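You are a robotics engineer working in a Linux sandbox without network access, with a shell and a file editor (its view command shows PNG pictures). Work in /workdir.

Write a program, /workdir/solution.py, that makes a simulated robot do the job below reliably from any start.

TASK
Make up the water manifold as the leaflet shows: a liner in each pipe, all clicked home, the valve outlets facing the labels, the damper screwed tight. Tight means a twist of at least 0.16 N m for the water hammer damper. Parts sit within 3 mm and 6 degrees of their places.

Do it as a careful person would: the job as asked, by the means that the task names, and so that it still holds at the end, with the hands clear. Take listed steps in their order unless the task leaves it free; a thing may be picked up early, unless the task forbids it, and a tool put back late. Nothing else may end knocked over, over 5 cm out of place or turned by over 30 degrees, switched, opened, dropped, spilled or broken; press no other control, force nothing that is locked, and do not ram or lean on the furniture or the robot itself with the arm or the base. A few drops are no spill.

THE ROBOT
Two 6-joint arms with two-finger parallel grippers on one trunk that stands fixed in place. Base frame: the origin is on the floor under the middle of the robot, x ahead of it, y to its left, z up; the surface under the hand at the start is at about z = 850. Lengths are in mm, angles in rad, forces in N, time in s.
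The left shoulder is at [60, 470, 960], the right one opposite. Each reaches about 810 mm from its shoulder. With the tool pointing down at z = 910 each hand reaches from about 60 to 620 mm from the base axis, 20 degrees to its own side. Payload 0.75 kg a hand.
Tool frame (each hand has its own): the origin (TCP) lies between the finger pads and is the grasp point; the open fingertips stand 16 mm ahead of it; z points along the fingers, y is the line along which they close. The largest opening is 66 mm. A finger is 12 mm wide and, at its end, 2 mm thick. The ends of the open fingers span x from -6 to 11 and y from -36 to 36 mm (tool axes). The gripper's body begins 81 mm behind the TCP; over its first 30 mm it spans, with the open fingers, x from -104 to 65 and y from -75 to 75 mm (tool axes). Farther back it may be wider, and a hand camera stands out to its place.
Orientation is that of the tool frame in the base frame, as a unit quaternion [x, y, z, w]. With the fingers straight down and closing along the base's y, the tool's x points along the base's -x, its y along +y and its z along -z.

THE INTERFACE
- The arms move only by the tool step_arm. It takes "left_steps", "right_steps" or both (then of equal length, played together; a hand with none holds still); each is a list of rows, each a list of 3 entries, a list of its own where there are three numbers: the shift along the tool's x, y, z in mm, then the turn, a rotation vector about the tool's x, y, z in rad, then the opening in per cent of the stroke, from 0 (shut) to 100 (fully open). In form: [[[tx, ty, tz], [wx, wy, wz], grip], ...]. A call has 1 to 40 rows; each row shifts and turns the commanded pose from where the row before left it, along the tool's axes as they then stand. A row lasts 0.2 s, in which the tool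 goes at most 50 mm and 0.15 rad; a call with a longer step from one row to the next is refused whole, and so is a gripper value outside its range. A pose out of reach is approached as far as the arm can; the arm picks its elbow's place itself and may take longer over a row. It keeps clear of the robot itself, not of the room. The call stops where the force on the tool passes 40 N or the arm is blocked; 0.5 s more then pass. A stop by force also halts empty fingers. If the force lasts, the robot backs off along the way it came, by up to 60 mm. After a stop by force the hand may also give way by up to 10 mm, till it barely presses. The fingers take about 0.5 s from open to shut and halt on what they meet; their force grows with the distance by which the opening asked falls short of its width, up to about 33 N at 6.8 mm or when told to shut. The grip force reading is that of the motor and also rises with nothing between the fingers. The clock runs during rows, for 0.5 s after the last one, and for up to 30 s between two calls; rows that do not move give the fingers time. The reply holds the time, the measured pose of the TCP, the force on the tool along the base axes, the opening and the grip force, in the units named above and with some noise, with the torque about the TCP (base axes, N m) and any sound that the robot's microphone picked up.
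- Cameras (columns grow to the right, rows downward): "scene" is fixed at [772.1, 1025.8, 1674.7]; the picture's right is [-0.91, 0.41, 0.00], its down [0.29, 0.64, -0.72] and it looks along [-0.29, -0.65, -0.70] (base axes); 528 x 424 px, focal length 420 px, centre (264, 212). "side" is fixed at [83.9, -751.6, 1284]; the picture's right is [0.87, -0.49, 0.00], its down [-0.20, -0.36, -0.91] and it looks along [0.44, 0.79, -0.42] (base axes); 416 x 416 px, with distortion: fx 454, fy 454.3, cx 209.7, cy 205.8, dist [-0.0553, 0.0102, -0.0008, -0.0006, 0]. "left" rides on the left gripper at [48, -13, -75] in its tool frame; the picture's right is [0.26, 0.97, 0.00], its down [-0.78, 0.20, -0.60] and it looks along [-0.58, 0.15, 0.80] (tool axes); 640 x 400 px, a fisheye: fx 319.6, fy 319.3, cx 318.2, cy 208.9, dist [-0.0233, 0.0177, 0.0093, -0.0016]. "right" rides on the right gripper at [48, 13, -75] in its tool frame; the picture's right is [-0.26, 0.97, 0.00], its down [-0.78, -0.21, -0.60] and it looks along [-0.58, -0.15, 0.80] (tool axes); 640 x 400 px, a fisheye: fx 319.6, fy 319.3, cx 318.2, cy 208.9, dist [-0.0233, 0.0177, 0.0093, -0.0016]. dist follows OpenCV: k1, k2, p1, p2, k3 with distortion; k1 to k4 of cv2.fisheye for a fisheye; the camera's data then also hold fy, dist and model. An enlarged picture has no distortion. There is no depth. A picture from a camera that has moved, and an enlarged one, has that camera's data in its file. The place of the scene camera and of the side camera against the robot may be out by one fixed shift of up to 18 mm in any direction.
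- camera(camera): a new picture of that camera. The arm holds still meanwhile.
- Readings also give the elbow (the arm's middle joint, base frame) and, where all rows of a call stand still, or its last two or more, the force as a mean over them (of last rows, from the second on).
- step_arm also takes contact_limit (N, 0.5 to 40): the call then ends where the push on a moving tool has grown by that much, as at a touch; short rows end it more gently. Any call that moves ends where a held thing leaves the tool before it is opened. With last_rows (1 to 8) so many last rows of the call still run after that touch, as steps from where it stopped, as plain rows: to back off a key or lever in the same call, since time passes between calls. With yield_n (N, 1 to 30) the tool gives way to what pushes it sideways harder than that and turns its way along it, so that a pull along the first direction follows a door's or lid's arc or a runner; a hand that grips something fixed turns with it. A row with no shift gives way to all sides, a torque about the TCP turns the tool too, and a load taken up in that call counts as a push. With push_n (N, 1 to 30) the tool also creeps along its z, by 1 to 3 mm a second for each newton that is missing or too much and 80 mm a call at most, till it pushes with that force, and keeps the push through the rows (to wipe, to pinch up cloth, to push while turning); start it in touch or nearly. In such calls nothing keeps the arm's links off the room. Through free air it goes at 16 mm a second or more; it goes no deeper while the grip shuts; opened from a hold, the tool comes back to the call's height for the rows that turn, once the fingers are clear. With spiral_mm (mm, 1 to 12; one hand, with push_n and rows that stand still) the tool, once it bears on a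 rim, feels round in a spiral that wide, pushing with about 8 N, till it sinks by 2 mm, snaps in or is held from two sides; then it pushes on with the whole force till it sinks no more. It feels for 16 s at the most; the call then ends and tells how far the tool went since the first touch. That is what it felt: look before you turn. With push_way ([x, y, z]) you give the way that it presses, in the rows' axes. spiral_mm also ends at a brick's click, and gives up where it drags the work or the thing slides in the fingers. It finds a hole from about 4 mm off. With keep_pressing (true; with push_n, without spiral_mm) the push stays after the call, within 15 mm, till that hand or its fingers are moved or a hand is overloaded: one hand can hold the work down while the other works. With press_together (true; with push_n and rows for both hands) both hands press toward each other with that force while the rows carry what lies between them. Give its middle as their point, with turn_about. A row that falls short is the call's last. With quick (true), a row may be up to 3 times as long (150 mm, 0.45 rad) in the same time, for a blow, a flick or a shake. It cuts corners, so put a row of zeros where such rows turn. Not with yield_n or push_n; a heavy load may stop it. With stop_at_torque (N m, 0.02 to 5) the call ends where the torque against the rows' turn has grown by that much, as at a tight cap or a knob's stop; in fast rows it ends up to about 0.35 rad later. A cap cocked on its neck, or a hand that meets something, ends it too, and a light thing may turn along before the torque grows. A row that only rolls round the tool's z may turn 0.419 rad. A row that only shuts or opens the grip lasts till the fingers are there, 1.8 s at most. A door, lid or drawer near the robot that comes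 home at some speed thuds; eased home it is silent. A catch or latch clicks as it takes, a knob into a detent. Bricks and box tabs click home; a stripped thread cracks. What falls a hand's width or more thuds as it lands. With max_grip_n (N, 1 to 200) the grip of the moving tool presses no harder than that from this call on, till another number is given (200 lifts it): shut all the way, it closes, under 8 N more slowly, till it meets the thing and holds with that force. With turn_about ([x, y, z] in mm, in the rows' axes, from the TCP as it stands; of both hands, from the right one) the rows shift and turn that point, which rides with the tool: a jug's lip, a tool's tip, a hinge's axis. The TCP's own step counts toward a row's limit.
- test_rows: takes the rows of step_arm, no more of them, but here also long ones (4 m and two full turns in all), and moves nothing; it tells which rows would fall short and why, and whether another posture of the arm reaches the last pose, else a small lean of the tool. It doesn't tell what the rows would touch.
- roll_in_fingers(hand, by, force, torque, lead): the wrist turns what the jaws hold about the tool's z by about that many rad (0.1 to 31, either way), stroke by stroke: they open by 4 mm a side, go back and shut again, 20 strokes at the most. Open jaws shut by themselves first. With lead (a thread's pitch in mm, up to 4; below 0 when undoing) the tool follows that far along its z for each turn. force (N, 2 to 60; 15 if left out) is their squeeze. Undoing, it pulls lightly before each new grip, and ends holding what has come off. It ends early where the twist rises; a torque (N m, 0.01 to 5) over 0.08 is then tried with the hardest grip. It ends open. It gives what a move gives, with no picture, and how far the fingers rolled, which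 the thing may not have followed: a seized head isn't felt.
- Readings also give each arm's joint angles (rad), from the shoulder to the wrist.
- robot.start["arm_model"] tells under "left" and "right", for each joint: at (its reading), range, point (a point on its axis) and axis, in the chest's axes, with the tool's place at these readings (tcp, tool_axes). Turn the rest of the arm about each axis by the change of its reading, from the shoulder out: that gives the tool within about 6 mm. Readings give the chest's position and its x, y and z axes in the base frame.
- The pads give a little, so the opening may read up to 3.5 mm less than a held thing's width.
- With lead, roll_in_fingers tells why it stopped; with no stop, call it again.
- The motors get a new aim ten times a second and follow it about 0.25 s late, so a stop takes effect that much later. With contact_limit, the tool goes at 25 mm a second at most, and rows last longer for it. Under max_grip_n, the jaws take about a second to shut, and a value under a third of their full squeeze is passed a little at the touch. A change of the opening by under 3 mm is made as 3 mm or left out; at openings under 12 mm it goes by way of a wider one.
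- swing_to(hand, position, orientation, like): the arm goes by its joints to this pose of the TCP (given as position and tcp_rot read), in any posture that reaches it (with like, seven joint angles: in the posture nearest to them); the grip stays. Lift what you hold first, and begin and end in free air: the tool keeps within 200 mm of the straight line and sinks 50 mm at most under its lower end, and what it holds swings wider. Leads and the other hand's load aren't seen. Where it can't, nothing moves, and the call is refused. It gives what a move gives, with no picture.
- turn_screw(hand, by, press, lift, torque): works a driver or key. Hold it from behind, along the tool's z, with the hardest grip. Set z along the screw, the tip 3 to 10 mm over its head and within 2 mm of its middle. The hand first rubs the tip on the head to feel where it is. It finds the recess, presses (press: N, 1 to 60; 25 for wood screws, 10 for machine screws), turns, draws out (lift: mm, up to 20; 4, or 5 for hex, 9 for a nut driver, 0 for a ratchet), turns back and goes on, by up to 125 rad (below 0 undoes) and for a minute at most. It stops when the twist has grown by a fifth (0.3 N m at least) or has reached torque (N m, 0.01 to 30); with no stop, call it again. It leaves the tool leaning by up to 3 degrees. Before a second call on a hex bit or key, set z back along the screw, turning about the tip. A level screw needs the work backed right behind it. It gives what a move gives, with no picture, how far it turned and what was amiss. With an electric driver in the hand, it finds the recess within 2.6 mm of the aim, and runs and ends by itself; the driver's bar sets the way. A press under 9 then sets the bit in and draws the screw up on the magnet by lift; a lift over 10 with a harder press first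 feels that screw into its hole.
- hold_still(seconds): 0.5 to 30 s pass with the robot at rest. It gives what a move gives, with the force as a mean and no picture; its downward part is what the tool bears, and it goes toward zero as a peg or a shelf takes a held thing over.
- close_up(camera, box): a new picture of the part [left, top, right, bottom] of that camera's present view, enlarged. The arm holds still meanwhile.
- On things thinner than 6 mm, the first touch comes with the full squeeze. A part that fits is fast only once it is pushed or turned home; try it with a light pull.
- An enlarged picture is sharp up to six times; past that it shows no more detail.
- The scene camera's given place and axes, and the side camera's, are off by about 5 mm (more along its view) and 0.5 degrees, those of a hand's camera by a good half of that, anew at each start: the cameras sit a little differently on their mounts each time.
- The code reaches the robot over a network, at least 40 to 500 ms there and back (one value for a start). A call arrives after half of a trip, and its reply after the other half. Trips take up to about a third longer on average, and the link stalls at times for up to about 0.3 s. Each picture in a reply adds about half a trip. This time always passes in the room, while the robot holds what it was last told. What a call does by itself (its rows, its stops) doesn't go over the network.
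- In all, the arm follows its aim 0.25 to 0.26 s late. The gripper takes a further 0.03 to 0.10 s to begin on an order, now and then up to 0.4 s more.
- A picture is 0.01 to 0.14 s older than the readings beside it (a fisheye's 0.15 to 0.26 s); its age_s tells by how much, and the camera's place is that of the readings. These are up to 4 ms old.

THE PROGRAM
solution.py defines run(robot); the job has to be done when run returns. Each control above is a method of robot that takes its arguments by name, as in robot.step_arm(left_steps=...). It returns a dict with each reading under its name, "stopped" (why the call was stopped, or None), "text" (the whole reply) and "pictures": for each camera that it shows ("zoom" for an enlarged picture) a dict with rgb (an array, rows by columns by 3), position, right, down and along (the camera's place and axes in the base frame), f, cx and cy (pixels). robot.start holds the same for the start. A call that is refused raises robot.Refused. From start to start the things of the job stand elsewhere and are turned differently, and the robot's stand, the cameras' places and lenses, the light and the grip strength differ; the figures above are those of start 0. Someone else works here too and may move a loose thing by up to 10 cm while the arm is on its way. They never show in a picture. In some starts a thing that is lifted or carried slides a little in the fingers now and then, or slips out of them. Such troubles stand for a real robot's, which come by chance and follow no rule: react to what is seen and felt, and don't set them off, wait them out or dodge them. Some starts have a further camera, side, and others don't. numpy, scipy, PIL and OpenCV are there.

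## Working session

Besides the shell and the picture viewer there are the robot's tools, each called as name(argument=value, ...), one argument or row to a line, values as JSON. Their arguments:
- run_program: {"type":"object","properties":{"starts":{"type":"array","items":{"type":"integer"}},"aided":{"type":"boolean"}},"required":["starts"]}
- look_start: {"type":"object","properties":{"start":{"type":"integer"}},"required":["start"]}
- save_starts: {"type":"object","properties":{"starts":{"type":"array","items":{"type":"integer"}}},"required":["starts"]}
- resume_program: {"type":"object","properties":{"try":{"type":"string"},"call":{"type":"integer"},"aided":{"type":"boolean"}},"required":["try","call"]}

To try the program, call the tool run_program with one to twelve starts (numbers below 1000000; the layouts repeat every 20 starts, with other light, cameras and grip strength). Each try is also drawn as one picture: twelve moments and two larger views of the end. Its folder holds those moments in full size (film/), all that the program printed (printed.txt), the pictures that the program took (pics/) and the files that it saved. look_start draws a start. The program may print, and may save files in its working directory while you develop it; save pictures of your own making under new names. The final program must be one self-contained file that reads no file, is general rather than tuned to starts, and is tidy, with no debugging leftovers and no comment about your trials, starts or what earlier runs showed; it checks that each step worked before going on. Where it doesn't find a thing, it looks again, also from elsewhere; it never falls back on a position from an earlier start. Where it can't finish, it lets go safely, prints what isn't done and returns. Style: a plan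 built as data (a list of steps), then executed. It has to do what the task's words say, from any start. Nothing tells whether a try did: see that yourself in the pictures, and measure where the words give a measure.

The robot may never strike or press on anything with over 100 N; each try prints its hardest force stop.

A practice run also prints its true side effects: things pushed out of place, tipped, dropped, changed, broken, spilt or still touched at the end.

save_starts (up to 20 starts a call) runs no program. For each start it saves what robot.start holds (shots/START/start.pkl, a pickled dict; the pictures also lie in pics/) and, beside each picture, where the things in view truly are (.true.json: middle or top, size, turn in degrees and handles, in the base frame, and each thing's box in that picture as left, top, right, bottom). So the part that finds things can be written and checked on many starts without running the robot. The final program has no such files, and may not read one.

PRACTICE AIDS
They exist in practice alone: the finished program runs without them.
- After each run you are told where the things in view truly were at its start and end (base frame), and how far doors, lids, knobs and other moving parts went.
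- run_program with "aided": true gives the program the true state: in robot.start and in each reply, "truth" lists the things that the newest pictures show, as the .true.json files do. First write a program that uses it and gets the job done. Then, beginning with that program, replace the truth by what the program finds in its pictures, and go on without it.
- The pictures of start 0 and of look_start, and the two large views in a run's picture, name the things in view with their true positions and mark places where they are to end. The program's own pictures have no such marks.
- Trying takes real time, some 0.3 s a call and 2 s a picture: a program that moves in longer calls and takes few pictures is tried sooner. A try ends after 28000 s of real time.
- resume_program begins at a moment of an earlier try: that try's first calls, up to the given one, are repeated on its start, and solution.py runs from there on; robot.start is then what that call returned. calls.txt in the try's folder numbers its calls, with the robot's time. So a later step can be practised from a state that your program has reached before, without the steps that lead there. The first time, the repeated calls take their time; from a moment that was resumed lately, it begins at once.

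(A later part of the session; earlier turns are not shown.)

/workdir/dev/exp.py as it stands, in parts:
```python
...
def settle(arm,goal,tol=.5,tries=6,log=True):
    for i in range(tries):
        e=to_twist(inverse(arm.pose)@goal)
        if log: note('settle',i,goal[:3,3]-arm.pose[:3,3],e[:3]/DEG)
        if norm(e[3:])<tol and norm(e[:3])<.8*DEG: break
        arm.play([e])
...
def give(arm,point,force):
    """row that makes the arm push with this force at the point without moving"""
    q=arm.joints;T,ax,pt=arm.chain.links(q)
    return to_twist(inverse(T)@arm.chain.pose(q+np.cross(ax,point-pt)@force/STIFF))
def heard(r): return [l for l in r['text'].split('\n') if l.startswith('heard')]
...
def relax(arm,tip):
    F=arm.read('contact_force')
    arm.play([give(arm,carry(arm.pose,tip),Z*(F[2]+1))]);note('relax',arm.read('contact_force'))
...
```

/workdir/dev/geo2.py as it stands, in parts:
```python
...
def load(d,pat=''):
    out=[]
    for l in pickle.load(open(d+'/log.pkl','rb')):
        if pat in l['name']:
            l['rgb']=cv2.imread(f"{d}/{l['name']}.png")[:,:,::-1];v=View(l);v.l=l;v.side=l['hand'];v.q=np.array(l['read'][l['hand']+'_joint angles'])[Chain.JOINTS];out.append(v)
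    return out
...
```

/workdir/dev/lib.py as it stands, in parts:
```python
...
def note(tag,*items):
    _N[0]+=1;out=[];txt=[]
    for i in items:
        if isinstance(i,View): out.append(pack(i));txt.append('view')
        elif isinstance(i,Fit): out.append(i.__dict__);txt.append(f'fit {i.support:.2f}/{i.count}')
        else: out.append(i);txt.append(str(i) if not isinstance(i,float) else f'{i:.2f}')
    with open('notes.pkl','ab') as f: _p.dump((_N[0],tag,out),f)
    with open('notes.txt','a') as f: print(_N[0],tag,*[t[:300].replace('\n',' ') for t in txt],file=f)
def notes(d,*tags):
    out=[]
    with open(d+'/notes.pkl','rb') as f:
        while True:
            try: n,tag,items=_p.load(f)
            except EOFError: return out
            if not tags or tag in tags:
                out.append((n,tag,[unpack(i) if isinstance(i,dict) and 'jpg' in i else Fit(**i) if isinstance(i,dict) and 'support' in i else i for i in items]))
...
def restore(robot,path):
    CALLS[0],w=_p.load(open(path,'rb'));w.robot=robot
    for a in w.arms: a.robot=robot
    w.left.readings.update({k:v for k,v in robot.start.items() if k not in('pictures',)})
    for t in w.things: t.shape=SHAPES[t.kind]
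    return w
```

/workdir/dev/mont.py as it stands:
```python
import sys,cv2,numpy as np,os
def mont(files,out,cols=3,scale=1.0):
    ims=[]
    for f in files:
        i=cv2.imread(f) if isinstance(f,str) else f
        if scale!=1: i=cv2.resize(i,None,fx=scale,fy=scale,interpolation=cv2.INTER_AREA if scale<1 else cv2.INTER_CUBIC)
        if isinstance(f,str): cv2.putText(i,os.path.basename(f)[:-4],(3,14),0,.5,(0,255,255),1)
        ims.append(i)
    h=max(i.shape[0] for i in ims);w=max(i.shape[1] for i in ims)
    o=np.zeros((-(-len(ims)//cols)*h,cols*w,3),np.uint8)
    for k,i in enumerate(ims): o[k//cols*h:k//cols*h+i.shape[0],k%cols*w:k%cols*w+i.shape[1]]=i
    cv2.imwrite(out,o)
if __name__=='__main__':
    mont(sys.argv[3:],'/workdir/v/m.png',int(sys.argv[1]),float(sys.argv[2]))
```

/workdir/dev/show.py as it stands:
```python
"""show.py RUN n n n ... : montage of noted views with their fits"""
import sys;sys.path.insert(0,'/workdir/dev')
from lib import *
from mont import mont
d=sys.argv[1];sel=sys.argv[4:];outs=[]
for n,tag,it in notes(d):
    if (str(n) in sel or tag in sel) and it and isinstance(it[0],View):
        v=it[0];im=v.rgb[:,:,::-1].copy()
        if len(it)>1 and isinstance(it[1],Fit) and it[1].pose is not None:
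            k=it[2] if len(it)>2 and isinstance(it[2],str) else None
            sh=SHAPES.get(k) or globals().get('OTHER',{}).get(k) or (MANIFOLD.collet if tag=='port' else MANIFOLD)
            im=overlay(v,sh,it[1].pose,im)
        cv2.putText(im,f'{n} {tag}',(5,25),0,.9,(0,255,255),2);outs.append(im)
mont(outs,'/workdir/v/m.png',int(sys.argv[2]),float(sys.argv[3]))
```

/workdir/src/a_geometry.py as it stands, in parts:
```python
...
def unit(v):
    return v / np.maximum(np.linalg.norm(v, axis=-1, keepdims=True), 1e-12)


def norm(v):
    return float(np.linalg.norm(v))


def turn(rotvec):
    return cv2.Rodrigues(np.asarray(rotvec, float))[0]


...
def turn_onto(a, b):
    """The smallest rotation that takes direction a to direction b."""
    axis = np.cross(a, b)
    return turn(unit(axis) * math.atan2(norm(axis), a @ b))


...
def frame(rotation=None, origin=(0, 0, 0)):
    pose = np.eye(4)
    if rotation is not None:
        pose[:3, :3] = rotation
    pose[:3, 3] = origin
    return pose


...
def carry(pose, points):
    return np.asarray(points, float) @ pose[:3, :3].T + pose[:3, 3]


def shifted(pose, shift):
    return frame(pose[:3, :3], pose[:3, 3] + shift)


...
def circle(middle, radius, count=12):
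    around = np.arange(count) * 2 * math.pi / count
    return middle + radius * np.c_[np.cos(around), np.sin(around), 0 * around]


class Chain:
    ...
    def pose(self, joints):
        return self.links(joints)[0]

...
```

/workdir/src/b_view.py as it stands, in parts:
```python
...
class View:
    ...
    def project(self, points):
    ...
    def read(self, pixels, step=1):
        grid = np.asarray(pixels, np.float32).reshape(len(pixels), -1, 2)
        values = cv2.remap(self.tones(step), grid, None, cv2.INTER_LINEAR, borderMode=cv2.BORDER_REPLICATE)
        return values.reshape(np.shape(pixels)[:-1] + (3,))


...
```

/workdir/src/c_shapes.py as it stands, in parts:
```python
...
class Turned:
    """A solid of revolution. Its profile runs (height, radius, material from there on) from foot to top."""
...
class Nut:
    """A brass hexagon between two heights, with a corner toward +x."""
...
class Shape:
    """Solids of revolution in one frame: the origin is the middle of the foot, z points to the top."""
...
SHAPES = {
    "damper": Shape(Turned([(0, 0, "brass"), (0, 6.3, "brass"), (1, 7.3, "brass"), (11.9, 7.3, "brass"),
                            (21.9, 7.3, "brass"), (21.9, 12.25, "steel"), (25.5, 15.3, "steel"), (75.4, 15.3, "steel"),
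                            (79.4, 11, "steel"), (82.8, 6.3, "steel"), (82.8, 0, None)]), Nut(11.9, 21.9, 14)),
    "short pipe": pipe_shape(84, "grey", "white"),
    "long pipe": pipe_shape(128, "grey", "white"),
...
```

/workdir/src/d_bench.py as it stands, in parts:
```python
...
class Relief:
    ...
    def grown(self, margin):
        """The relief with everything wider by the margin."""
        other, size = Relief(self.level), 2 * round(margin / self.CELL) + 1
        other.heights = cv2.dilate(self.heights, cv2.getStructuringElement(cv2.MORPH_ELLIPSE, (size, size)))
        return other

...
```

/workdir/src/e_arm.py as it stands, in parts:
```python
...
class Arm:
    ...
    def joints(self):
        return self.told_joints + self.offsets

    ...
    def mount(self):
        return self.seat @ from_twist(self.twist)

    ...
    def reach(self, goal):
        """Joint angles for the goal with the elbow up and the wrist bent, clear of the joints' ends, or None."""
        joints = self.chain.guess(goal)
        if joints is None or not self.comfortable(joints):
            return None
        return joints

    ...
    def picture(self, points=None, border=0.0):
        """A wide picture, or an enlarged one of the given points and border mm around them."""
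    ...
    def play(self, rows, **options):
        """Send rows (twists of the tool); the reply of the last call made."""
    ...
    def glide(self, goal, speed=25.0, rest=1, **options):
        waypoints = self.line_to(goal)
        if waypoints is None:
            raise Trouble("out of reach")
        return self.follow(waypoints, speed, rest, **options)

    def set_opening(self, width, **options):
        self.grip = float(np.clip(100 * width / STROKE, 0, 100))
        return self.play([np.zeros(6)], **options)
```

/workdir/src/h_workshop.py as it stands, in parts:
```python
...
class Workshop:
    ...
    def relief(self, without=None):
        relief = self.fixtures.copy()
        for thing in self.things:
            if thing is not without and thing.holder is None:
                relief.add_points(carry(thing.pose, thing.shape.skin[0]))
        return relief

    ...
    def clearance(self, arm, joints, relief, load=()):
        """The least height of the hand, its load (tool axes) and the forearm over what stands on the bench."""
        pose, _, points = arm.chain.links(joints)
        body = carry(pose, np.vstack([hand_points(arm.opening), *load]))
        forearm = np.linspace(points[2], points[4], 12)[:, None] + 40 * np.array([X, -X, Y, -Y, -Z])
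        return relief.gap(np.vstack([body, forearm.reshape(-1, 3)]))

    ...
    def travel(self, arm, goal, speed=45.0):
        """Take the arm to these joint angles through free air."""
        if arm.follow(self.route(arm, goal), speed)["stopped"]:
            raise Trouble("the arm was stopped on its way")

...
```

View /workdir/v/m.png

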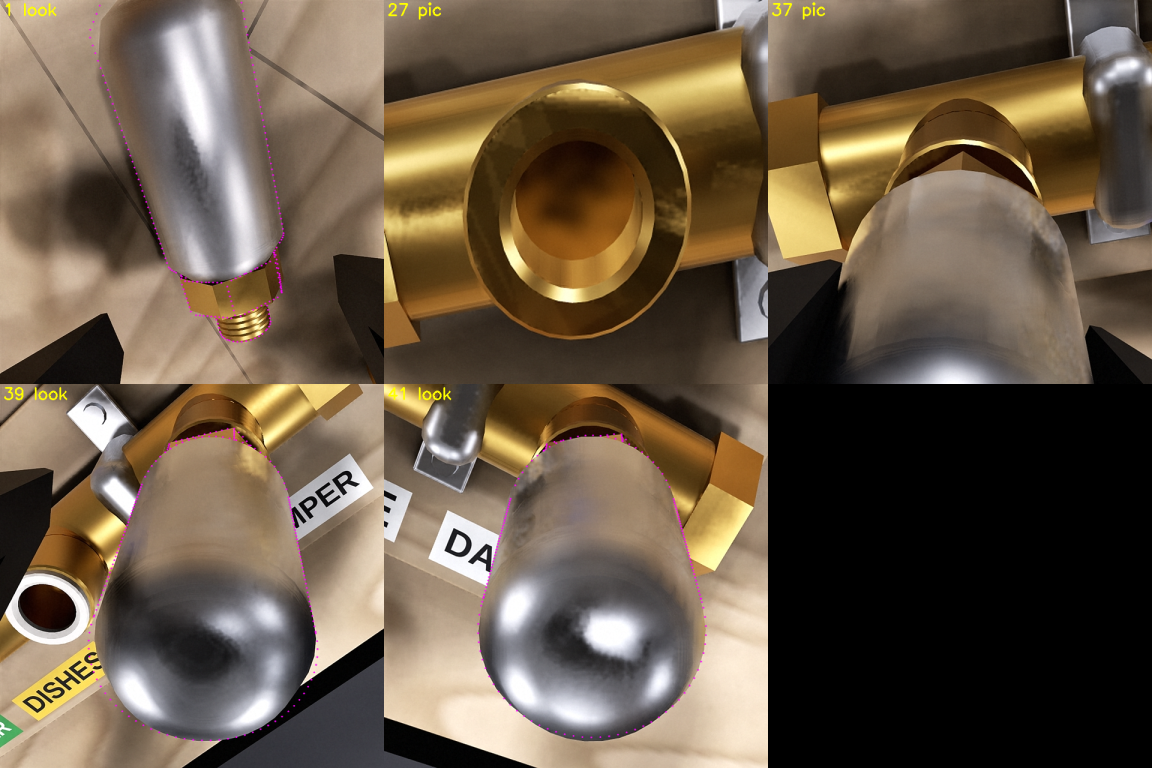

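```bash
cd /workdir; cat > solution.py <<'E'
import sys; sys.path.insert(0,'/workdir/dev')
from exp import *
def run(robot):
    w=restore(robot,'/workdir/runs/017_start0/cp_in.pkl');a=w.left;r=w.right;t=a.held
    note('range',a.chain.low,a.chain.high,a.joints)
    P=carry(w.manifold,(0,-120,74))
    best=None
    for hd in range(60,130,10):
      for lean in (75,70,65,60):
        R=turn(Z*hd*DEG)@turn(-Y*lean*DEG)@turn(Z*math.pi)@DOWN
        for flip in (0,math.pi):
            R2=R@turn(Z*flip);s=R2@SIGHT['right']
            G=frame(R2,P+Z*20-R2@(SIGHT['right']*260+r.mount[:3,3]));q=r.reach(G)
            if q is not None and w.clearance(r,q,w.relief().grown(10))>25 and (best is None or -s[2]<best[0]): best=(-s[2],q)
    note('best',*best);w.travel(r,best[1])
    def side(tag): note(tag,r.picture(circle(P+Z*30,50)+0) ); note(tag,r.picture(circle(P+Z*5,18),5))
    side('side')
    def roll(by,**o):
        n=math.ceil(abs(by)/.3);rr=a.play([np.r_[0,0,by/n,0,0,0]]*n+[np.zeros(6)],**o)
        note('roll',by,a.joints[5],a.pose[:3,3]-P,a.read('contact_force'),a.read('torque'),rr['stopped'],heard(rr));return rr
    for s in range(4):
        a.set_opening(42);roll(a.chain.low[5]+.5-a.joints[5] if s else -1.5-a.joints[5])
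        G=frame(turn_onto(a.pose[:3,2],-Z)@a.pose[:3,:3],np.r_[P[:2],P[2]+58]);settle(a,G,.7,4,False)
        a.set_opening(0);note('grip',a.opening,a.pose[:3,3]-P,a.read('contact_force'),a.read('torque'))
        a.play([give(a,P,-Z*8)])
        stop=False
        while a.joints[5]<a.chain.high[5]-1.3 and not stop:
            stop=roll(1.0,stop_at_torque=.2)['stopped']
        relax(a,-Z*0);side('side')
        if stop: break
    a.set_opening(50);a.glide(shifted(a.pose,Z*60));side('end')
E
```

```text
(no output)
```

resume_program(
  try="017_start0",
  call=41,
  aided=true,
)

```text
start 0: the program ran to its end; ended at 101 s after 49 calls; force stops 0; side effects: none; picture: runs/018_start0/film.png
truly, at the start (base frame, mm): brass manifold middle [319.0, 145.0, 887.0], turned -95.0 degrees; pipe liner middle [410.0, 156.0, 863.0], turned 29.0 degrees; pipe liner middle [405.0, 259.0, 863.0], turned -145.0 degrees; pipe liner middle [503.0, 159.0, 863.0], turned -51.0 degrees; pipe liner middle [464.0, 165.0, 863.0], turned 20.0 degrees; short pipe middle [352.0, 403.0, 898.0], turned -90.0 degrees; appliance valve middle [409.0, -61.0, 862.0], turned 99.0 degrees; blue handwheel middle [414.0, 95.0, 861.0], turned 179.0 degrees; long pipe middle [396.0, 403.0, 920.0], turned -90.0 degrees; appliance valve middle [282.0, -184.0, 862.0], turned 71.0 degrees; green handwheel middle [320.0, -373.0, 861.0], turned -109.0 degrees; short pipe middle [308.0, 403.0, 898.0], turned -90.0 degrees; appliance valve middle [376.0, -290.0, 862.0], turned 98.0 degrees; yellow handwheel middle [304.0, -86.0, 861.0], turned 0.0 degrees; pipe stub middle [418.0, 309.0, 857.0], turned 179.0 degrees; stop end middle [387.0, -374.0, 862.0], turned 106.0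 degrees
truly, at the end (base frame, mm): brass manifold middle [319.0, 145.0, 887.0], turned -95.0 degrees; pipe liner middle [410.0, 156.0, 863.0], turned 29.0 degrees; pipe liner middle [405.0, 259.0, 863.0], turned -145.0 degrees; pipe liner middle [503.0, 159.0, 863.0], turned -51.0 degrees; pipe liner middle [464.0, 165.0, 863.0], turned 20.0 degrees; short pipe middle [352.0, 403.0, 898.0], turned -90.0 degrees; appliance valve middle [409.0, -61.0, 862.0], turned 99.0 degrees; blue handwheel middle [414.0, 95.0, 861.0], turned 179.0 degrees; long pipe middle [396.0, 403.0, 920.0], turned -90.0 degrees; appliance valve middle [282.0, -184.0, 862.0], turned 71.0 degrees; green handwheel middle [320.0, -373.0, 861.0], turned -109.0 degrees; short pipe middle [308.0, 403.0, 898.0], turned -90.0 degrees; appliance valve middle [376.0, -290.0, 862.0], turned 98.0 degrees; yellow handwheel middle [304.0, -86.0, 861.0], turned 0.0 degrees; pipe stub middle [418.0, 309.0, 857.0], turned 179.0 degrees; stop end middle [387.0, -374.0, 862.0], turned 106.0 degrees
```

```bash
cd /workdir; cat runs/018_start0/notes.txt | cut -c1-200; python3 dev/show.py runs/018_start0 4 0.6 side end
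```

```text
1 range [-3.05 -1.82  0.03 -3.05 -1.83 -3.05] [3.05 1.22 3.11 3.05 2.2  3.05] [1.05 0.55 1.04 0.02 1.54 0.52]
2 best 0.02 [ 0.88 -0.15  2.63  2.62  0.7  -2.82]
3 side view
4 side view
5 roll -2.02 2.53 [-1.73 -2.59 54.74] [4.3, -6.9, 2.1] [0.19, 0.16, -0.03] None []
6 grip 30.80 [-1.5  -0.25 57.82] [-7.9, 12.7, -0.2] [-0.38, -0.27, 0.0]
7 relax [-2.7, 3.9, 0.1]
8 side view
9 side view
10 roll -5.10 3.03 [-0.12 -1.08 58.18] [2.6, -3.7, 2.5] [0.22, 0.07, -0.01] None []
11 grip 30.80 [-1.5  -0.18 54.94] [7.6, -12.5, 2.5] [0.15, 0.21, -0.01]
12 relax [-1.5, 0.3, 0.5]
13 side view
14 side view
15 roll -5.58 3.03 [-0.63  0.69 55.53] [0.3, -1.8, -1.2] [-0.03, -0.1, 0.0] None []
16 grip 30.80 [-0.03 -0.4  60.55] [-2.7, 5.3, 1.3] [0.1, 0.08, 0.01]
17 relax [-4.1, 7.9, -3.7]
18 side view
19 side view
20 roll -5.58 3.03 [-0.36 -1.19 60.72] [-2.6, 4.7, -2.1] [0.1, 0.15, -0.05] None []
21 grip 30.80 [-0.62  1.29 56.48] [0.4, -0.2, -0.5] [-0.15, -0.06, -0.02]
22 relax [3.7, -7.0, -2.1]
23 side view
24 side view
25 end view
26 end view
```

View /workdir/v/m.png

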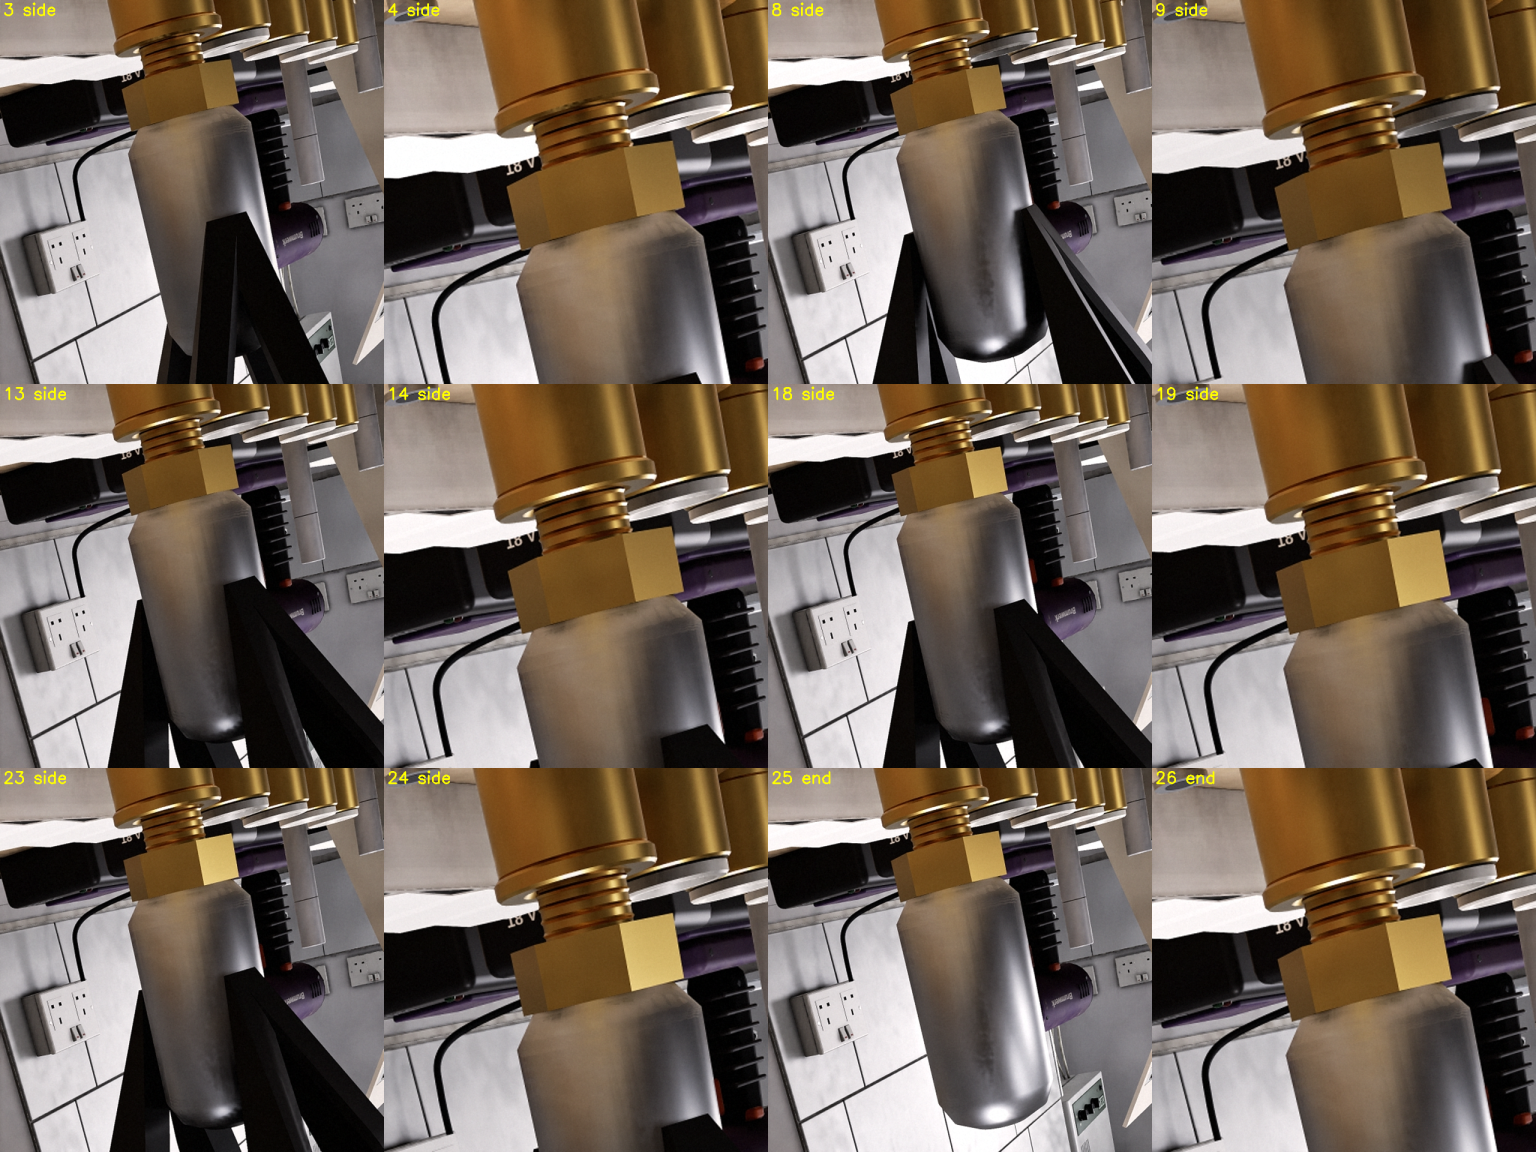

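```bash
cd /workdir; python3 - <<'E'
s=open('solution.py').read()
s=s.replace("roll(a.chain.low[5]+.5-a.joints[5] if s else -1.5-a.joints[5])","roll(a.joints[5]-2.7)")
s=s.replace("while a.joints[5]<a.chain.high[5]-1.3 and not stop","while a.joints[5]>-1.7 and not stop").replace("range(4)","range(7)")
s=s.replace("note(tag,r.picture(circle(P+Z*30,50)+0) ); ","")
s=s.replace("side('end')","side('end');note('end',r.picture(circle(P+Z*35,55)))")
open('solution.py','w').write(s)
E
```

```text
(no output)
```

resume_program(
  try="017_start0",
  call=41,
  aided=true,
)

```text
start 0: the program ran to its end; ended at 180 s after 91 calls; force stops 0; side effects: none; picture: runs/019_start0/film.png
truly, at the start (base frame, mm): brass manifold middle [319.0, 145.0, 887.0], turned -95.0 degrees; pipe liner middle [410.0, 156.0, 863.0], turned 29.0 degrees; pipe liner middle [405.0, 259.0, 863.0], turned -145.0 degrees; pipe liner middle [503.0, 159.0, 863.0], turned -51.0 degrees; pipe liner middle [464.0, 165.0, 863.0], turned 20.0 degrees; short pipe middle [352.0, 403.0, 898.0], turned -90.0 degrees; appliance valve middle [409.0, -61.0, 862.0], turned 99.0 degrees; blue handwheel middle [414.0, 95.0, 861.0], turned 179.0 degrees; long pipe middle [396.0, 403.0, 920.0], turned -90.0 degrees; appliance valve middle [282.0, -184.0, 862.0], turned 71.0 degrees; green handwheel middle [320.0, -373.0, 861.0], turned -109.0 degrees; short pipe middle [308.0, 403.0, 898.0], turned -90.0 degrees; appliance valve middle [376.0, -290.0, 862.0], turned 98.0 degrees; yellow handwheel middle [304.0, -86.0, 861.0], turned 0.0 degrees; pipe stub middle [418.0, 309.0, 857.0], turned 179.0 degrees; stop end middle [387.0, -374.0, 862.0], turned 106.0 degrees
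truly, at the end (base frame, mm): brass manifold middle [318.0, 145.0, 887.0], turned -95.0 degrees; pipe liner middle [410.0, 156.0, 863.0], turned 29.0 degrees; pipe liner middle [405.0, 259.0, 863.0], turned -145.0 degrees; pipe liner middle [503.0, 159.0, 863.0], turned -51.0 degrees; pipe liner middle [464.0, 165.0, 863.0], turned 20.0 degrees; short pipe middle [352.0, 403.0, 898.0], turned -90.0 degrees; appliance valve middle [409.0, -61.0, 862.0], turned 99.0 degrees; blue handwheel middle [414.0, 95.0, 861.0], turned 179.0 degrees; long pipe middle [396.0, 403.0, 920.0], turned -90.0 degrees; appliance valve middle [282.0, -184.0, 862.0], turned 71.0 degrees; green handwheel middle [320.0, -373.0, 861.0], turned -109.0 degrees; short pipe middle [308.0, 403.0, 898.0], turned -90.0 degrees; appliance valve middle [376.0, -290.0, 862.0], turned 98.0 degrees; yellow handwheel middle [304.0, -86.0, 861.0], turned 0.0 degrees; pipe stub middle [418.0, 309.0, 857.0], turned 179.0 degrees; stop end middle [387.0, -374.0, 862.0], turned 106.0 degrees
```

```bash
cd /workdir; cat runs/019_start0/notes.txt | grep -v 'side view' | cut -c1-170; python3 dev/show.py runs/019_start0 5 0.45 side end
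```

```text
1 range [-3.05 -1.82  0.03 -3.05 -1.83 -3.05] [3.05 1.22 3.11 3.05 2.2  3.05] [1.05 0.55 1.04 0.02 1.54 0.52]
2 best 0.02 [ 0.88 -0.15  2.63  2.62  0.7  -2.82]
4 roll -2.18 2.70 [-1.72 -1.98 54.76] [-2.6, 4.4, -3.1] [-0.2, -0.1, 0.0] None []
5 grip 30.40 [-1.63 -0.94 56.5 ] [1.5, -0.8, 5.0] [0.27, -0.19, -0.04]
6 roll 1.00 1.70 [-1.44 -0.8  55.98] [3.3, -3.9, 15.4] [0.37, -0.04, 0.05] None []
7 roll 1.00 0.70 [-1.04 -0.79 55.36] [-3.3, 5.8, 8.1] [0.03, -0.18, 0.06] None []
8 roll 1.00 -0.29 [-0.86 -0.92 54.87] [-5.2, 8.0, 6.6] [-0.23, -0.39, 0.07] None []
9 roll 1.00 -1.29 [-1.05 -0.88 54.47] [1.6, -2.4, 14.1] [0.46, 0.03, -0.03] None []
10 roll 1.00 -2.30 [-1.23 -0.89 54.07] [4.4, -6.8, 14.9] [0.65, 0.07, 0.05] None []
11 relax [-8.0, 12.9, -15.5]
13 roll -5.00 2.69 [-0.56 -2.86 58.6 ] [5.0, -7.3, 1.5] [0.25, 0.05, -0.02] None []
14 grip 30.80 [-1.82 -0.66 58.01] [0.7, -2.4, -1.1] [-0.31, -0.31, -0.03]
15 roll 1.00 1.70 [-1.73 -0.49 57.6 ] [7.0, -13.6, 8.4] [0.47, 0.22, 0.01] None []
16 roll 1.00 0.70 [-1.73 -0.4  57.52] [4.7, -6.4, 2.5] [0.46, 0.03, 0.03] None []
17 roll 1.00 -0.30 [-1.61 -0.39 57.23] [3.1, -7.2, 2.5] [0.26, 0.03, 0.04] None []
18 roll 1.00 -1.30 [-1.66 -0.6  57.09] [4.2, -7.7, 2.2] [0.39, 0.3, 0.01] None []
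19 roll 1.00 -2.30 [-1.54 -0.69 56.79] [5.5, -9.2, 4.0] [0.55, 0.17, 0.03] None []
20 relax [3.1, -7.3, 0.2]
22 roll -5.00 2.70 [-1.9   0.62 59.16] [2.6, -2.2, -1.3] [0.03, 0.09, -0.05] None []
23 grip 30.80 [-1.83 -1.88 59.31] [-5.2, 7.3, 1.1] [-0.21, -0.35, 0.0]
24 roll 1.00 1.70 [-2.92 -1.46 58.69] [-3.1, 4.5, 13.9] [0.23, -0.02, 0.06] None []
25 roll 1.00 0.70 [-3.   -0.27 58.45] [-8.7, 11.3, 8.9] [0.05, -0.23, 0.07] None []
26 roll 1.00 -0.30 [-2.08  0.31 57.99] [-5.5, 8.2, 11.4] [0.11, 0.03, 0.03] None []
27 roll 1.00 -1.30 [-1.41 -0.08 57.66] [-5.4, 7.5, 10.8] [0.34, 0.24, 0.04] None []
28 roll 1.00 -2.30 [-1.11 -1.01 57.49] [-0.4, -1.7, 14.2] [0.51, 0.2, 0.06] None []
29 relax [2.8, -7.0, 1.0]
31 roll -5.01 2.70 [ 2.9  -1.71 59.68] [5.5, -10.2, 1.3] [0.23, 0.09, -0.04] None []
32 grip 30.80 [-2.3  -0.49 58.75] [4.8, -6.4, 4.6] [0.36, 0.24, -0.01]
33 roll 1.00 1.70 [-1.92 -0.39 58.32] [1.2, -0.4, 7.8] [0.3, -0.02, 0.05] None []
34 roll 1.00 0.71 [-1.84 -0.89 58.3 ] [3.2, -4.6, 8.4] [0.57, 0.13, 0.04] None []
35 roll 1.00 -0.30 [-2.17 -1.21 57.99] [-4.8, 6.8, 0.6] [-0.23, -0.04, 0.06] None []
36 roll 1.00 -1.29 [-2.66 -1.18 57.47] [-2.8, 6.1, 0.7] [0.03, -0.09, 0.03] None []
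37 roll 1.00 -2.30 [-2.64 -0.86 57.09] [-1.1, 1.5, 3.5] [0.2, -0.08, 0.03] None []
38 relax [3.1, -5.1, 4.7]
40 roll -5.00 2.69 [-2.64 -1.65 57.55] [1.0, -1.6, -0.2] [-0.08, -0.02, 0.0] None []
41 grip 30.80 [-2.34 -1.3  58.33] [-7.7, 9.4, -0.7] [-0.29, -0.56, 0.06]
42 roll 1.00 1.69 [-2.74 -1.06 57.89] [-1.7, 1.5, 10.8] [0.36, 0.19, 0.0] None []
43 roll 1.00 0.70 [-2.71 -0.77 57.45] [-4.9, 5.3, 7.2] [0.08, 0.07, 0.05] None []
44 roll 1.00 -0.30 [-2.35 -0.48 57.14] [-5.8, 9.0, 4.4] [-0.04, -0.49, 0.05] None []
45 roll 1.00 -1.30 [-1.83 -0.49 56.95] [-0.8, 0.2, 9.1] [0.35, 0.02, 0.07] None []
46 roll 1.00 -2.30 [-1.75 -0.9  56.44] [-0.4, -1.9, 8.7] [0.57, -0.05, 0.02] None []
47 relax [-3.9, 4.8, -5.3]
49 roll -5.01 2.69 [ 2.03 -0.62 57.53] [4.8, -5.7, 0.8] [0.03, 0.12, -0.04] None []
50 grip 30.40 [-2.51 -0.53 55.8 ] [7.4, -11.4, 1.0] [0.3, 0.09, 0.02]
51 roll 1.00 1.71 [-2.32 -0.57 55.41] [0.8, -2.0, 1.0] [0.4, 0.27, 0.04] None []
52 roll 1.00 1.16 [-2.68 -0.68 55.24] [-3.6, 5.6, 0.4] [-0.44, 0.03, -0.28] stopped in row 4 (left hand): the torque grew by the amount asked; the commanded pose is now t
53 relax [-2.0, 4.1, 0.7]
55 end view
56 end view
```

View /workdir/v/m.png

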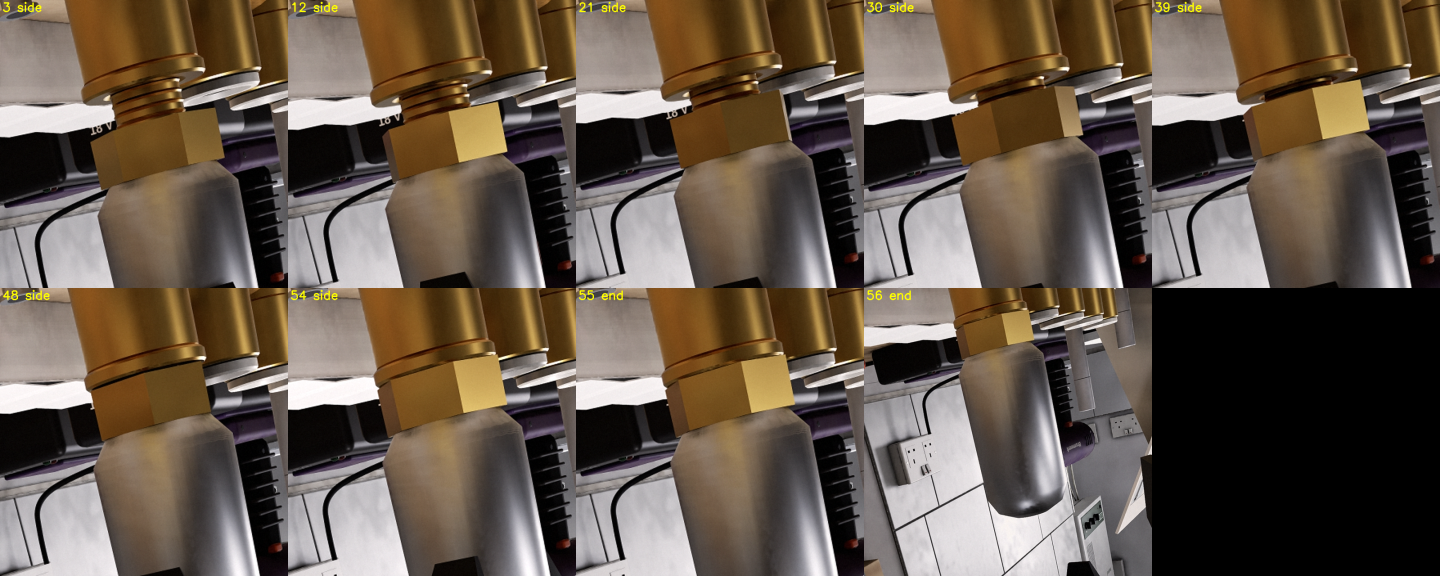

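```bash
cd /workdir; tail -12 runs/019_start0/moves.txt | cut -c1-150; tail -12 runs/019_start0/calls.txt | cut -c1-120
```

```text
118 left step_arm {} 18 t 166.8 [315.74  25.72 982.03] F [4.8, -5.7, 0.8] op 41.6 0.1  
119 left step_arm {} 1 t 167.6 [315.17  26.36 982.14] F [1.2, -1.4, -3.0] op 41.6 0.1  
120 left step_arm {} 1 t 168.5 [315.07  26.36 982.23] F [3.2, -4.9, -0.9] op 41.6 0.0  
121 left step_arm {} 1 t 169.4 [312.7   26.08 981.05] F [7.2, -11.5, 2.4] op 41.6 0.1  
122 left step_arm {} 1 t 170.3 [312.38  26.06 980.34] F [4.4, -7.7, 0.1] op 41.6 0.2  
123 left step_arm {} 1 t 171.9 [311.2  25.8 980.3] F [7.4, -11.4, 1.0] op 30.4 33.3  
124 left step_arm {} 1 t 172.7 [311.28  25.87 980.21] F [0.8, 0.0, 1.3] op 30.4 33.0  
125 left step_arm {'stop_at_torque': 0.2} 5 t 174.4 [311.39  25.77 979.91] F [0.8, -2.0, 1.0] op 30.4 33.1  
126 left step_arm {'stop_at_torque': 0.2} 5 t 175.8 [311.02  25.66 979.74] F [-3.6, 5.6, 0.4] op 30.8 32.9 STOP stopped in row 4 (left hand): the torq
127 left step_arm {} 1 t 176.7 [311.01  25.56 979.74] F [-2.0, 4.1, 0.7] op 30.4 33.1  
129 left step_arm {} 1 t 178.1 [310.92  25.55 979.83] F [-1.9, 3.8, -2.4] op 49.6 0.1  
130 left step_arm {} 5 t 179.8 [ 310.65   25.91 1042.4 ] F [-6.6, 12.0, -6.0] op 49.6 0.1  
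121 169.4 s step_arm
122 170.3 s step_arm
123 171.9 s step_arm
124 172.7 s step_arm
125 174.4 s step_arm
126 175.8 s step_arm
127 176.7 s step_arm
128 176.9 s close_up
129 178.1 s step_arm
130 179.8 s step_arm
131 180.0 s close_up
132 180.2 s close_up
```

```bash
cd /workdir; cat > solution.py <<'E'
import sys; sys.path.insert(0,'/workdir/dev')
from exp import *
def run(robot):
    w=restore(robot,'/workdir/runs/017_start0/cp_in.pkl');a=w.left;r=w.right;t=a.held
    q0=a.joints[5];cmd=0
    def step(d):
        nonlocal cmd;cmd+=d
        rr=a.play([np.r_[0,0,d,0,0,0]]+[np.zeros(6)]*2);T=a.read('torque')
        note('s',f'{cmd:.3f} {q0-a.joints[5]:.3f}',T[2],f'{-a.pose[:3,2]@T:.3f}',heard(rr));return -a.pose[:3,2]@T
    for i in range(25):
        if step(.05)>.3: break
    for i in range(10): step(-.015)
    for i in range(22): step(.025)
    for i in range(6): step(-.02)
    a.set_opening(50)
E
```

```text
(no output)
```

resume_program(
  try="019_start0",
  call=125,
  aided=true,
)

```text
start 0: the program ran to its end; ended at 236 s after 48 calls; force stops 0; side effects: none; picture: runs/020_start0/film.png
truly, at the start (base frame, mm): brass manifold middle [319.0, 145.0, 887.0], turned -95.0 degrees; pipe liner middle [410.0, 156.0, 863.0], turned 29.0 degrees; pipe liner middle [405.0, 259.0, 863.0], turned -145.0 degrees; pipe liner middle [503.0, 159.0, 863.0], turned -51.0 degrees; pipe liner middle [464.0, 165.0, 863.0], turned 20.0 degrees; short pipe middle [352.0, 403.0, 898.0], turned -90.0 degrees; appliance valve middle [409.0, -61.0, 862.0], turned 99.0 degrees; blue handwheel middle [414.0, 95.0, 861.0], turned 179.0 degrees; long pipe middle [396.0, 403.0, 920.0], turned -90.0 degrees; appliance valve middle [282.0, -184.0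, 862.0], turned 71.0 degrees; green handwheel middle [320.0, -373.0, 861.0], turned -109.0 degrees; short pipe middle [308.0, 403.0, 898.0], turned -90.0 degrees; appliance valve middle [376.0, -290.0, 862.0], turned 98.0 degrees; yellow handwheel middle [304.0, -86.0, 861.0], turned 0.0 degrees; pipe stub middle [418.0, 309.0, 857.0], turned 179.0 degrees; stop end middle [387.0, -374.0, 862.0], turned 106.0 degrees
truly, at the end (base frame, mm): brass manifold middle [319.0, 145.0, 887.0], turned -95.0 degrees; pipe liner middle [410.0, 156.0, 863.0], turned 29.0 degrees; pipe liner middle [405.0, 259.0, 863.0], turned -145.0 degrees; pipe liner middle [503.0, 159.0, 863.0], turned -51.0 degrees; pipe liner middle [464.0, 165.0, 863.0], turned 20.0 degrees; short pipe middle [352.0, 403.0, 898.0], turned -90.0 degrees; appliance valve middle [409.0, -61.0, 862.0], turned 99.0 degrees; blue handwheel middle [414.0, 95.0, 861.0], turned 179.0 degrees; long pipe middle [396.0, 403.0, 920.0], turned -90.0 degrees; appliance valve middle [282.0, -184.0, 862.0], turned 71.0 degrees; green handwheel middle [320.0, -373.0, 861.0], turned -109.0 degrees; short pipe middle [308.0, 403.0, 898.0], turned -90.0 degrees; appliance valve middle [376.0, -290.0, 862.0], turned 98.0 degrees; yellow handwheel middle [304.0, -86.0, 861.0], turned 0.0 degrees; pipe stub middle [418.0, 309.0, 857.0], turned 179.0 degrees; stop end middle [387.0, -374.0, 862.0], turned 106.0 degrees
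```

```bash
cd /workdir; cat runs/020_start0/notes.txt | cut -c1-170
```

```text
1 s 0.050 0.052 0.05 0.052 []
2 s 0.100 0.099 0.09 0.092 []
3 s 0.150 0.146 0.16 0.161 []
4 s 0.200 0.192 0.14 0.142 []
5 s 0.250 0.241 0.21 0.213 []
6 s 0.300 0.290 0.24 0.241 []
7 s 0.350 0.328 0.28 0.278 []
8 s 0.400 0.373 0.27 0.272 []
9 s 0.450 0.426 0.35 0.347 []
10 s 0.435 0.426 0.25 0.250 []
11 s 0.420 0.426 0.13 0.127 []
12 s 0.405 0.424 -0.09 -0.093 []
13 s 0.390 0.424 -0.15 -0.148 []
14 s 0.375 0.424 -0.31 -0.306 []
15 s 0.360 0.405 -0.31 -0.310 []
16 s 0.345 0.394 -0.29 -0.291 []
17 s 0.330 0.379 -0.35 -0.350 []
18 s 0.315 0.361 -0.32 -0.321 []
19 s 0.300 0.344 -0.27 -0.271 []
20 s 0.325 0.344 -0.11 -0.109 []
21 s 0.350 0.345 0.15 0.150 []
22 s 0.375 0.358 0.28 0.282 []
23 s 0.400 0.379 0.24 0.242 []
24 s 0.425 0.403 0.33 0.329 []
25 s 0.450 0.421 0.39 0.390 []
26 s 0.475 0.447 0.32 0.319 []
27 s 0.500 0.471 0.35 0.349 []
28 s 0.525 0.494 0.36 0.358 []
29 s 0.550 0.523 0.37 0.371 []
30 s 0.575 0.534 0.49 0.488 []
31 s 0.600 0.558 0.47 0.472 []
32 s 0.625 0.576 0.50 0.499 []
33 s 0.650 0.599 0.52 0.522 []
34 s 0.675 0.633 0.47 0.471 []
35 s 0.700 0.665 0.40 0.399 []
36 s 0.725 0.686 0.43 0.432 []
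37 s 0.750 0.710 0.47 0.468 []
38 s 0.775 0.724 0.53 0.528 []
39 s 0.800 0.752 0.59 0.592 []
40 s 0.825 0.768 0.61 0.611 []
41 s 0.850 0.792 0.60 0.599 []
42 s 0.830 0.792 0.45 0.448 []
43 s 0.810 0.794 0.36 0.358 []
44 s 0.790 0.792 0.08 0.077 []
45 s 0.770 0.792 -0.06 -0.062 []
46 s 0.750 0.787 -0.18 -0.182 []
47 s 0.730 0.782 -0.29 -0.290 []
```

```bash
cd /workdir; cat dev/geo2.py | head -50; python3 - <<'E'
import json,glob,collections
seen=collections.defaultdict(list)
for f in sorted(glob.glob('shots/*/pics/*.true.json')):
    for t in json.load(open(f))['things']:
        seen[t['name']].append((f.split('/')[1],t.get('size'),t.get('centre') or t.get('middle'),t.get('tilt')))
for k,v in seen.items():
    print(k,len(v),collections.Counter(str(x[1]) for x in v).most_common(4))
print([x for k,v in seen.items() if 'damper' in k for x in v])
E
```

```text
"""joint fit of shape numbers and per-view poses"""
import sys,pickle;sys.path.insert(0,'/workdir/dev')
from lib import *
from mont import mont
from scipy.spatial import cKDTree
np.set_printoptions(linewidth=200,suppress=True,precision=2)
def shape_fit(make,g,gs,groups,levels=(.7,.5,.4,.3,.2,.2,.2)):
    g=np.array(g,float);g0=g.copy();n=len(g)
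    for lv in levels:
        H=np.diag(1/np.array(gs,float)**2);b=-H@(g-g0);sup=[];sh=make(g);shs=[make(g+np.eye(n)[i]*.02) for i in range(n)]
        for gr in groups:
            views,pose,prior=gr[:3]
            if len(gr)==3: gr.append(pose.copy())
            f=fit_edges(views,sh,pose,prior,0,max(lv,.26),gr[3]);gr[1]=pose=f.pose;sup.append(f.support)
            Js=[];rs=[];ws=[]
            for v in views:
                o=Outline(v,sh,pose)
                if len(o.points)<6: continue
                w=max(lv*v.scale_at(pose[:3,3]),.9);J=o.jacobian(o.normals);eye=carry(inverse(pose),v.eye);cols=[]
                for s2 in shs:
                    P2=s2.edges(eye)[0];dd,k=cKDTree(P2).query(o.points);dP=(P2[k]-o.points)*(dd<.3)[:,None]
                    cols.append(np.clip((J[:,3:]*dP).sum(1)/.02,-3*np.linalg.norm(J[:,3:],axis=1),3*np.linalg.norm(J[:,3:],axis=1)))
                pl,wt=o.edges_near(2.5*w+1,reading_step(w/1.5));pull=wt*np.exp(-.5*(pl/w)**2);t=pull.sum(1)
                Js.append(np.c_[J,np.array(cols).T]/w);rs.append((pull*pl).sum(1)/(t+1e-9)/w);ws.append(t/(t+.15)*np.minimum(t,1)/2)
            if not Js: continue
            J=np.vstack(Js);r=np.concatenate(rs);ww=np.concatenate(ws);A=J.T@(J*ww[:,None]);c=J.T@(ww*r);A[:6,:6]+=prior;c[:6]-=prior@to_twist(inverse(gr[3])@pose)
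            Ai=np.linalg.inv(A[:6,:6]);H=H+A[6:,6:]-A[6:,:6]@Ai@A[:6,6:];b=b+c[6:]-A[6:,:6]@Ai@c[:6]
        g=g+np.linalg.solve(H,b)
    print('g',g,'\nsd',np.sqrt(np.diag(np.linalg.inv(H))),'\nsupport',np.array(sup))
    return g
def overlay(v,shape,pose,im=None,col=(255,0,255)):
    im=np.ascontiguousarray(v.rgb[:,:,::-1]).copy() if im is None else im
    for u in Outline(v,shape,pose).pixels:
        cv2.circle(im,(int(round(u[0]*16)),int(round(u[1]*16))),20,col,-1,cv2.LINE_AA,4)
    return im
def load(d,pat=''):
    out=[]
    for l in pickle.load(open(d+'/log.pkl','rb')):
        if pat in l['name']:
            l['rgb']=cv2.imread(f"{d}/{l['name']}.png")[:,:,::-1];v=View(l);v.l=l;v.side=l['hand'];v.q=np.array(l['read'][l['hand']+'_joint angles'])[Chain.JOINTS];out.append(v)
    return out
def tw(M): return to_twist(M)*[57.3,57.3,57.3,1,1,1]
brass manifold 76 [('[330.0, 96.0, 75.0]', 76)]
pipe liner 304 [('[14.0, 14.0, 27.0]', 304)]
short pipe 152 [('[15.0, 15.0, 84.0]', 152)]
appliance valve 228 [('[25.0, 42.0, 62.0]', 228)]
blue handwheel 76 [('[34.0, 34.0, 23.0]', 76)]
long pipe 76 [('[15.0, 15.0, 128.0]', 76)]
green handwheel 76 [('[34.0, 34.0, 23.0]', 76)]
yellow handwheel 76 [('[34.0, 34.0, 23.0]', 76)]
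pipe stub 76 [('[15.0, 15.0, 58.0]', 76)]
stop end 76 [('[25.0, 25.0, 32.0]', 76)]
[]
```

```bash
cd /workdir; cat > dev/dprof.py <<'E'
import sys;sys.path.insert(0,'/workdir/dev')
from lib import *
from mont import mont
M=frame(turn(Z*-4.3*DEG),[322.7,146.0,850.5]);P=carry(M,(0,-120,74))
outs=[]
for d,n in(('runs/018_start0',25),('runs/019_start0',56)):
    v=[x for x in notes(d) if x[0]==n][0][2][0]
    print(v.eye-P,norm(v.eye-P))
    side=unit(np.cross(Z,v.eye-P));S=8
    u,z=np.meshgrid(np.arange(-30,30,1/S),np.arange(95,-20,-1/S))
    px=v.project(P+u[...,None]*side+z[...,None]*Z).astype(np.float32)
    im=cv2.remap(np.ascontiguousarray(v.rgb[:,:,::-1]),px,None,cv2.INTER_CUBIC)
    for k in range(-20,95,5):
        y=int((95-k)*S);cv2.line(im,(0,y),(14 if k%10 else 479,y),(0,255,0),1)
        if k%10==0: cv2.putText(im,str(k),(16,y-2),0,.5,(0,255,255),1)
    for k in range(-25,30,5): cv2.line(im,(int((k+30)*S),0),(int((k+30)*S),919 if k%10==0 else 15),(0,255,0),1)
    outs.append(im)
cv2.imwrite('v/m.png',np.hstack(outs))
E
python3 dev/dprof.py
```

```text
[ -98.08 -242.41   25.42] 262.73354943888995
[ -98.06 -242.63   25.01] 262.8859528717166
```

View /workdir/v/m.png

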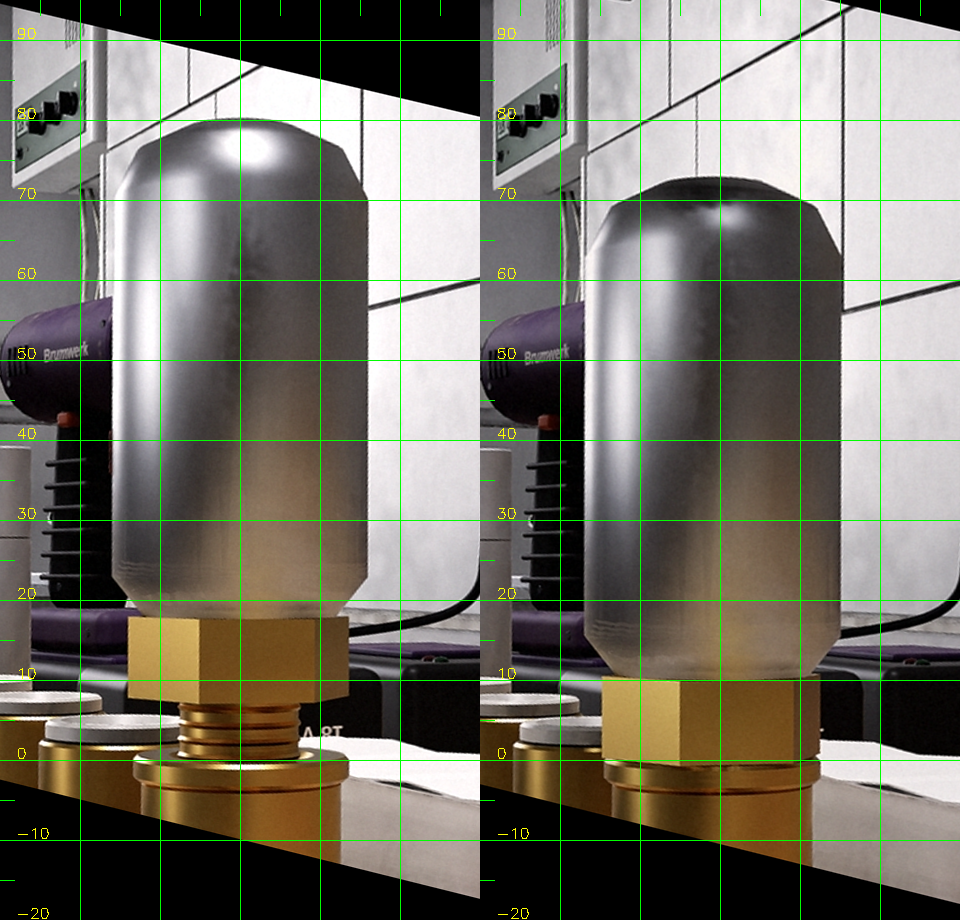

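```bash
cd /workdir; cat dev/mont.py; python3 - <<'E'
s=open('src/c_shapes.py').read()
a=s.index('    "damper": Shape(');b=s.index('    "short pipe"')
s=s[:a]+'''    "damper": Shape(Turned([(0, 0, "brass"), (0, 6.5, "brass"), (1, 7.4, "brass"), (12, 7.4, "brass"), (22, 7.4, "brass"),
                            (22, 12.3, "mirror"), (27, 16, "steel"), (74.5, 16, "steel"), (81, 12.6, "steel"),
                            (84, 5.5, "steel"), (84, 0, None)]), Nut(12, 22, 13.86)),
'''+s[b:]
open('src/c_shapes.py','w').write(s)
E
python3 dev/show.py runs/009_start17 4 0.62 tile
```

```text
import sys,cv2,numpy as np,os
def mont(files,out,cols=3,scale=1.0):
    ims=[]
    for f in files:
        i=cv2.imread(f) if isinstance(f,str) else f
        if scale!=1: i=cv2.resize(i,None,fx=scale,fy=scale,interpolation=cv2.INTER_AREA if scale<1 else cv2.INTER_CUBIC)
        if isinstance(f,str): cv2.putText(i,os.path.basename(f)[:-4],(3,14),0,.5,(0,255,255),1)
        ims.append(i)
    h=max(i.shape[0] for i in ims);w=max(i.shape[1] for i in ims)
    o=np.zeros((-(-len(ims)//cols)*h,cols*w,3),np.uint8)
    for k,i in enumerate(ims): o[k//cols*h:k//cols*h+i.shape[0],k%cols*w:k%cols*w+i.shape[1]]=i
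    cv2.imwrite(out,o)
if __name__=='__main__':
    mont(sys.argv[3:],'/workdir/v/m.png',int(sys.argv[1]),float(sys.argv[2]))
```

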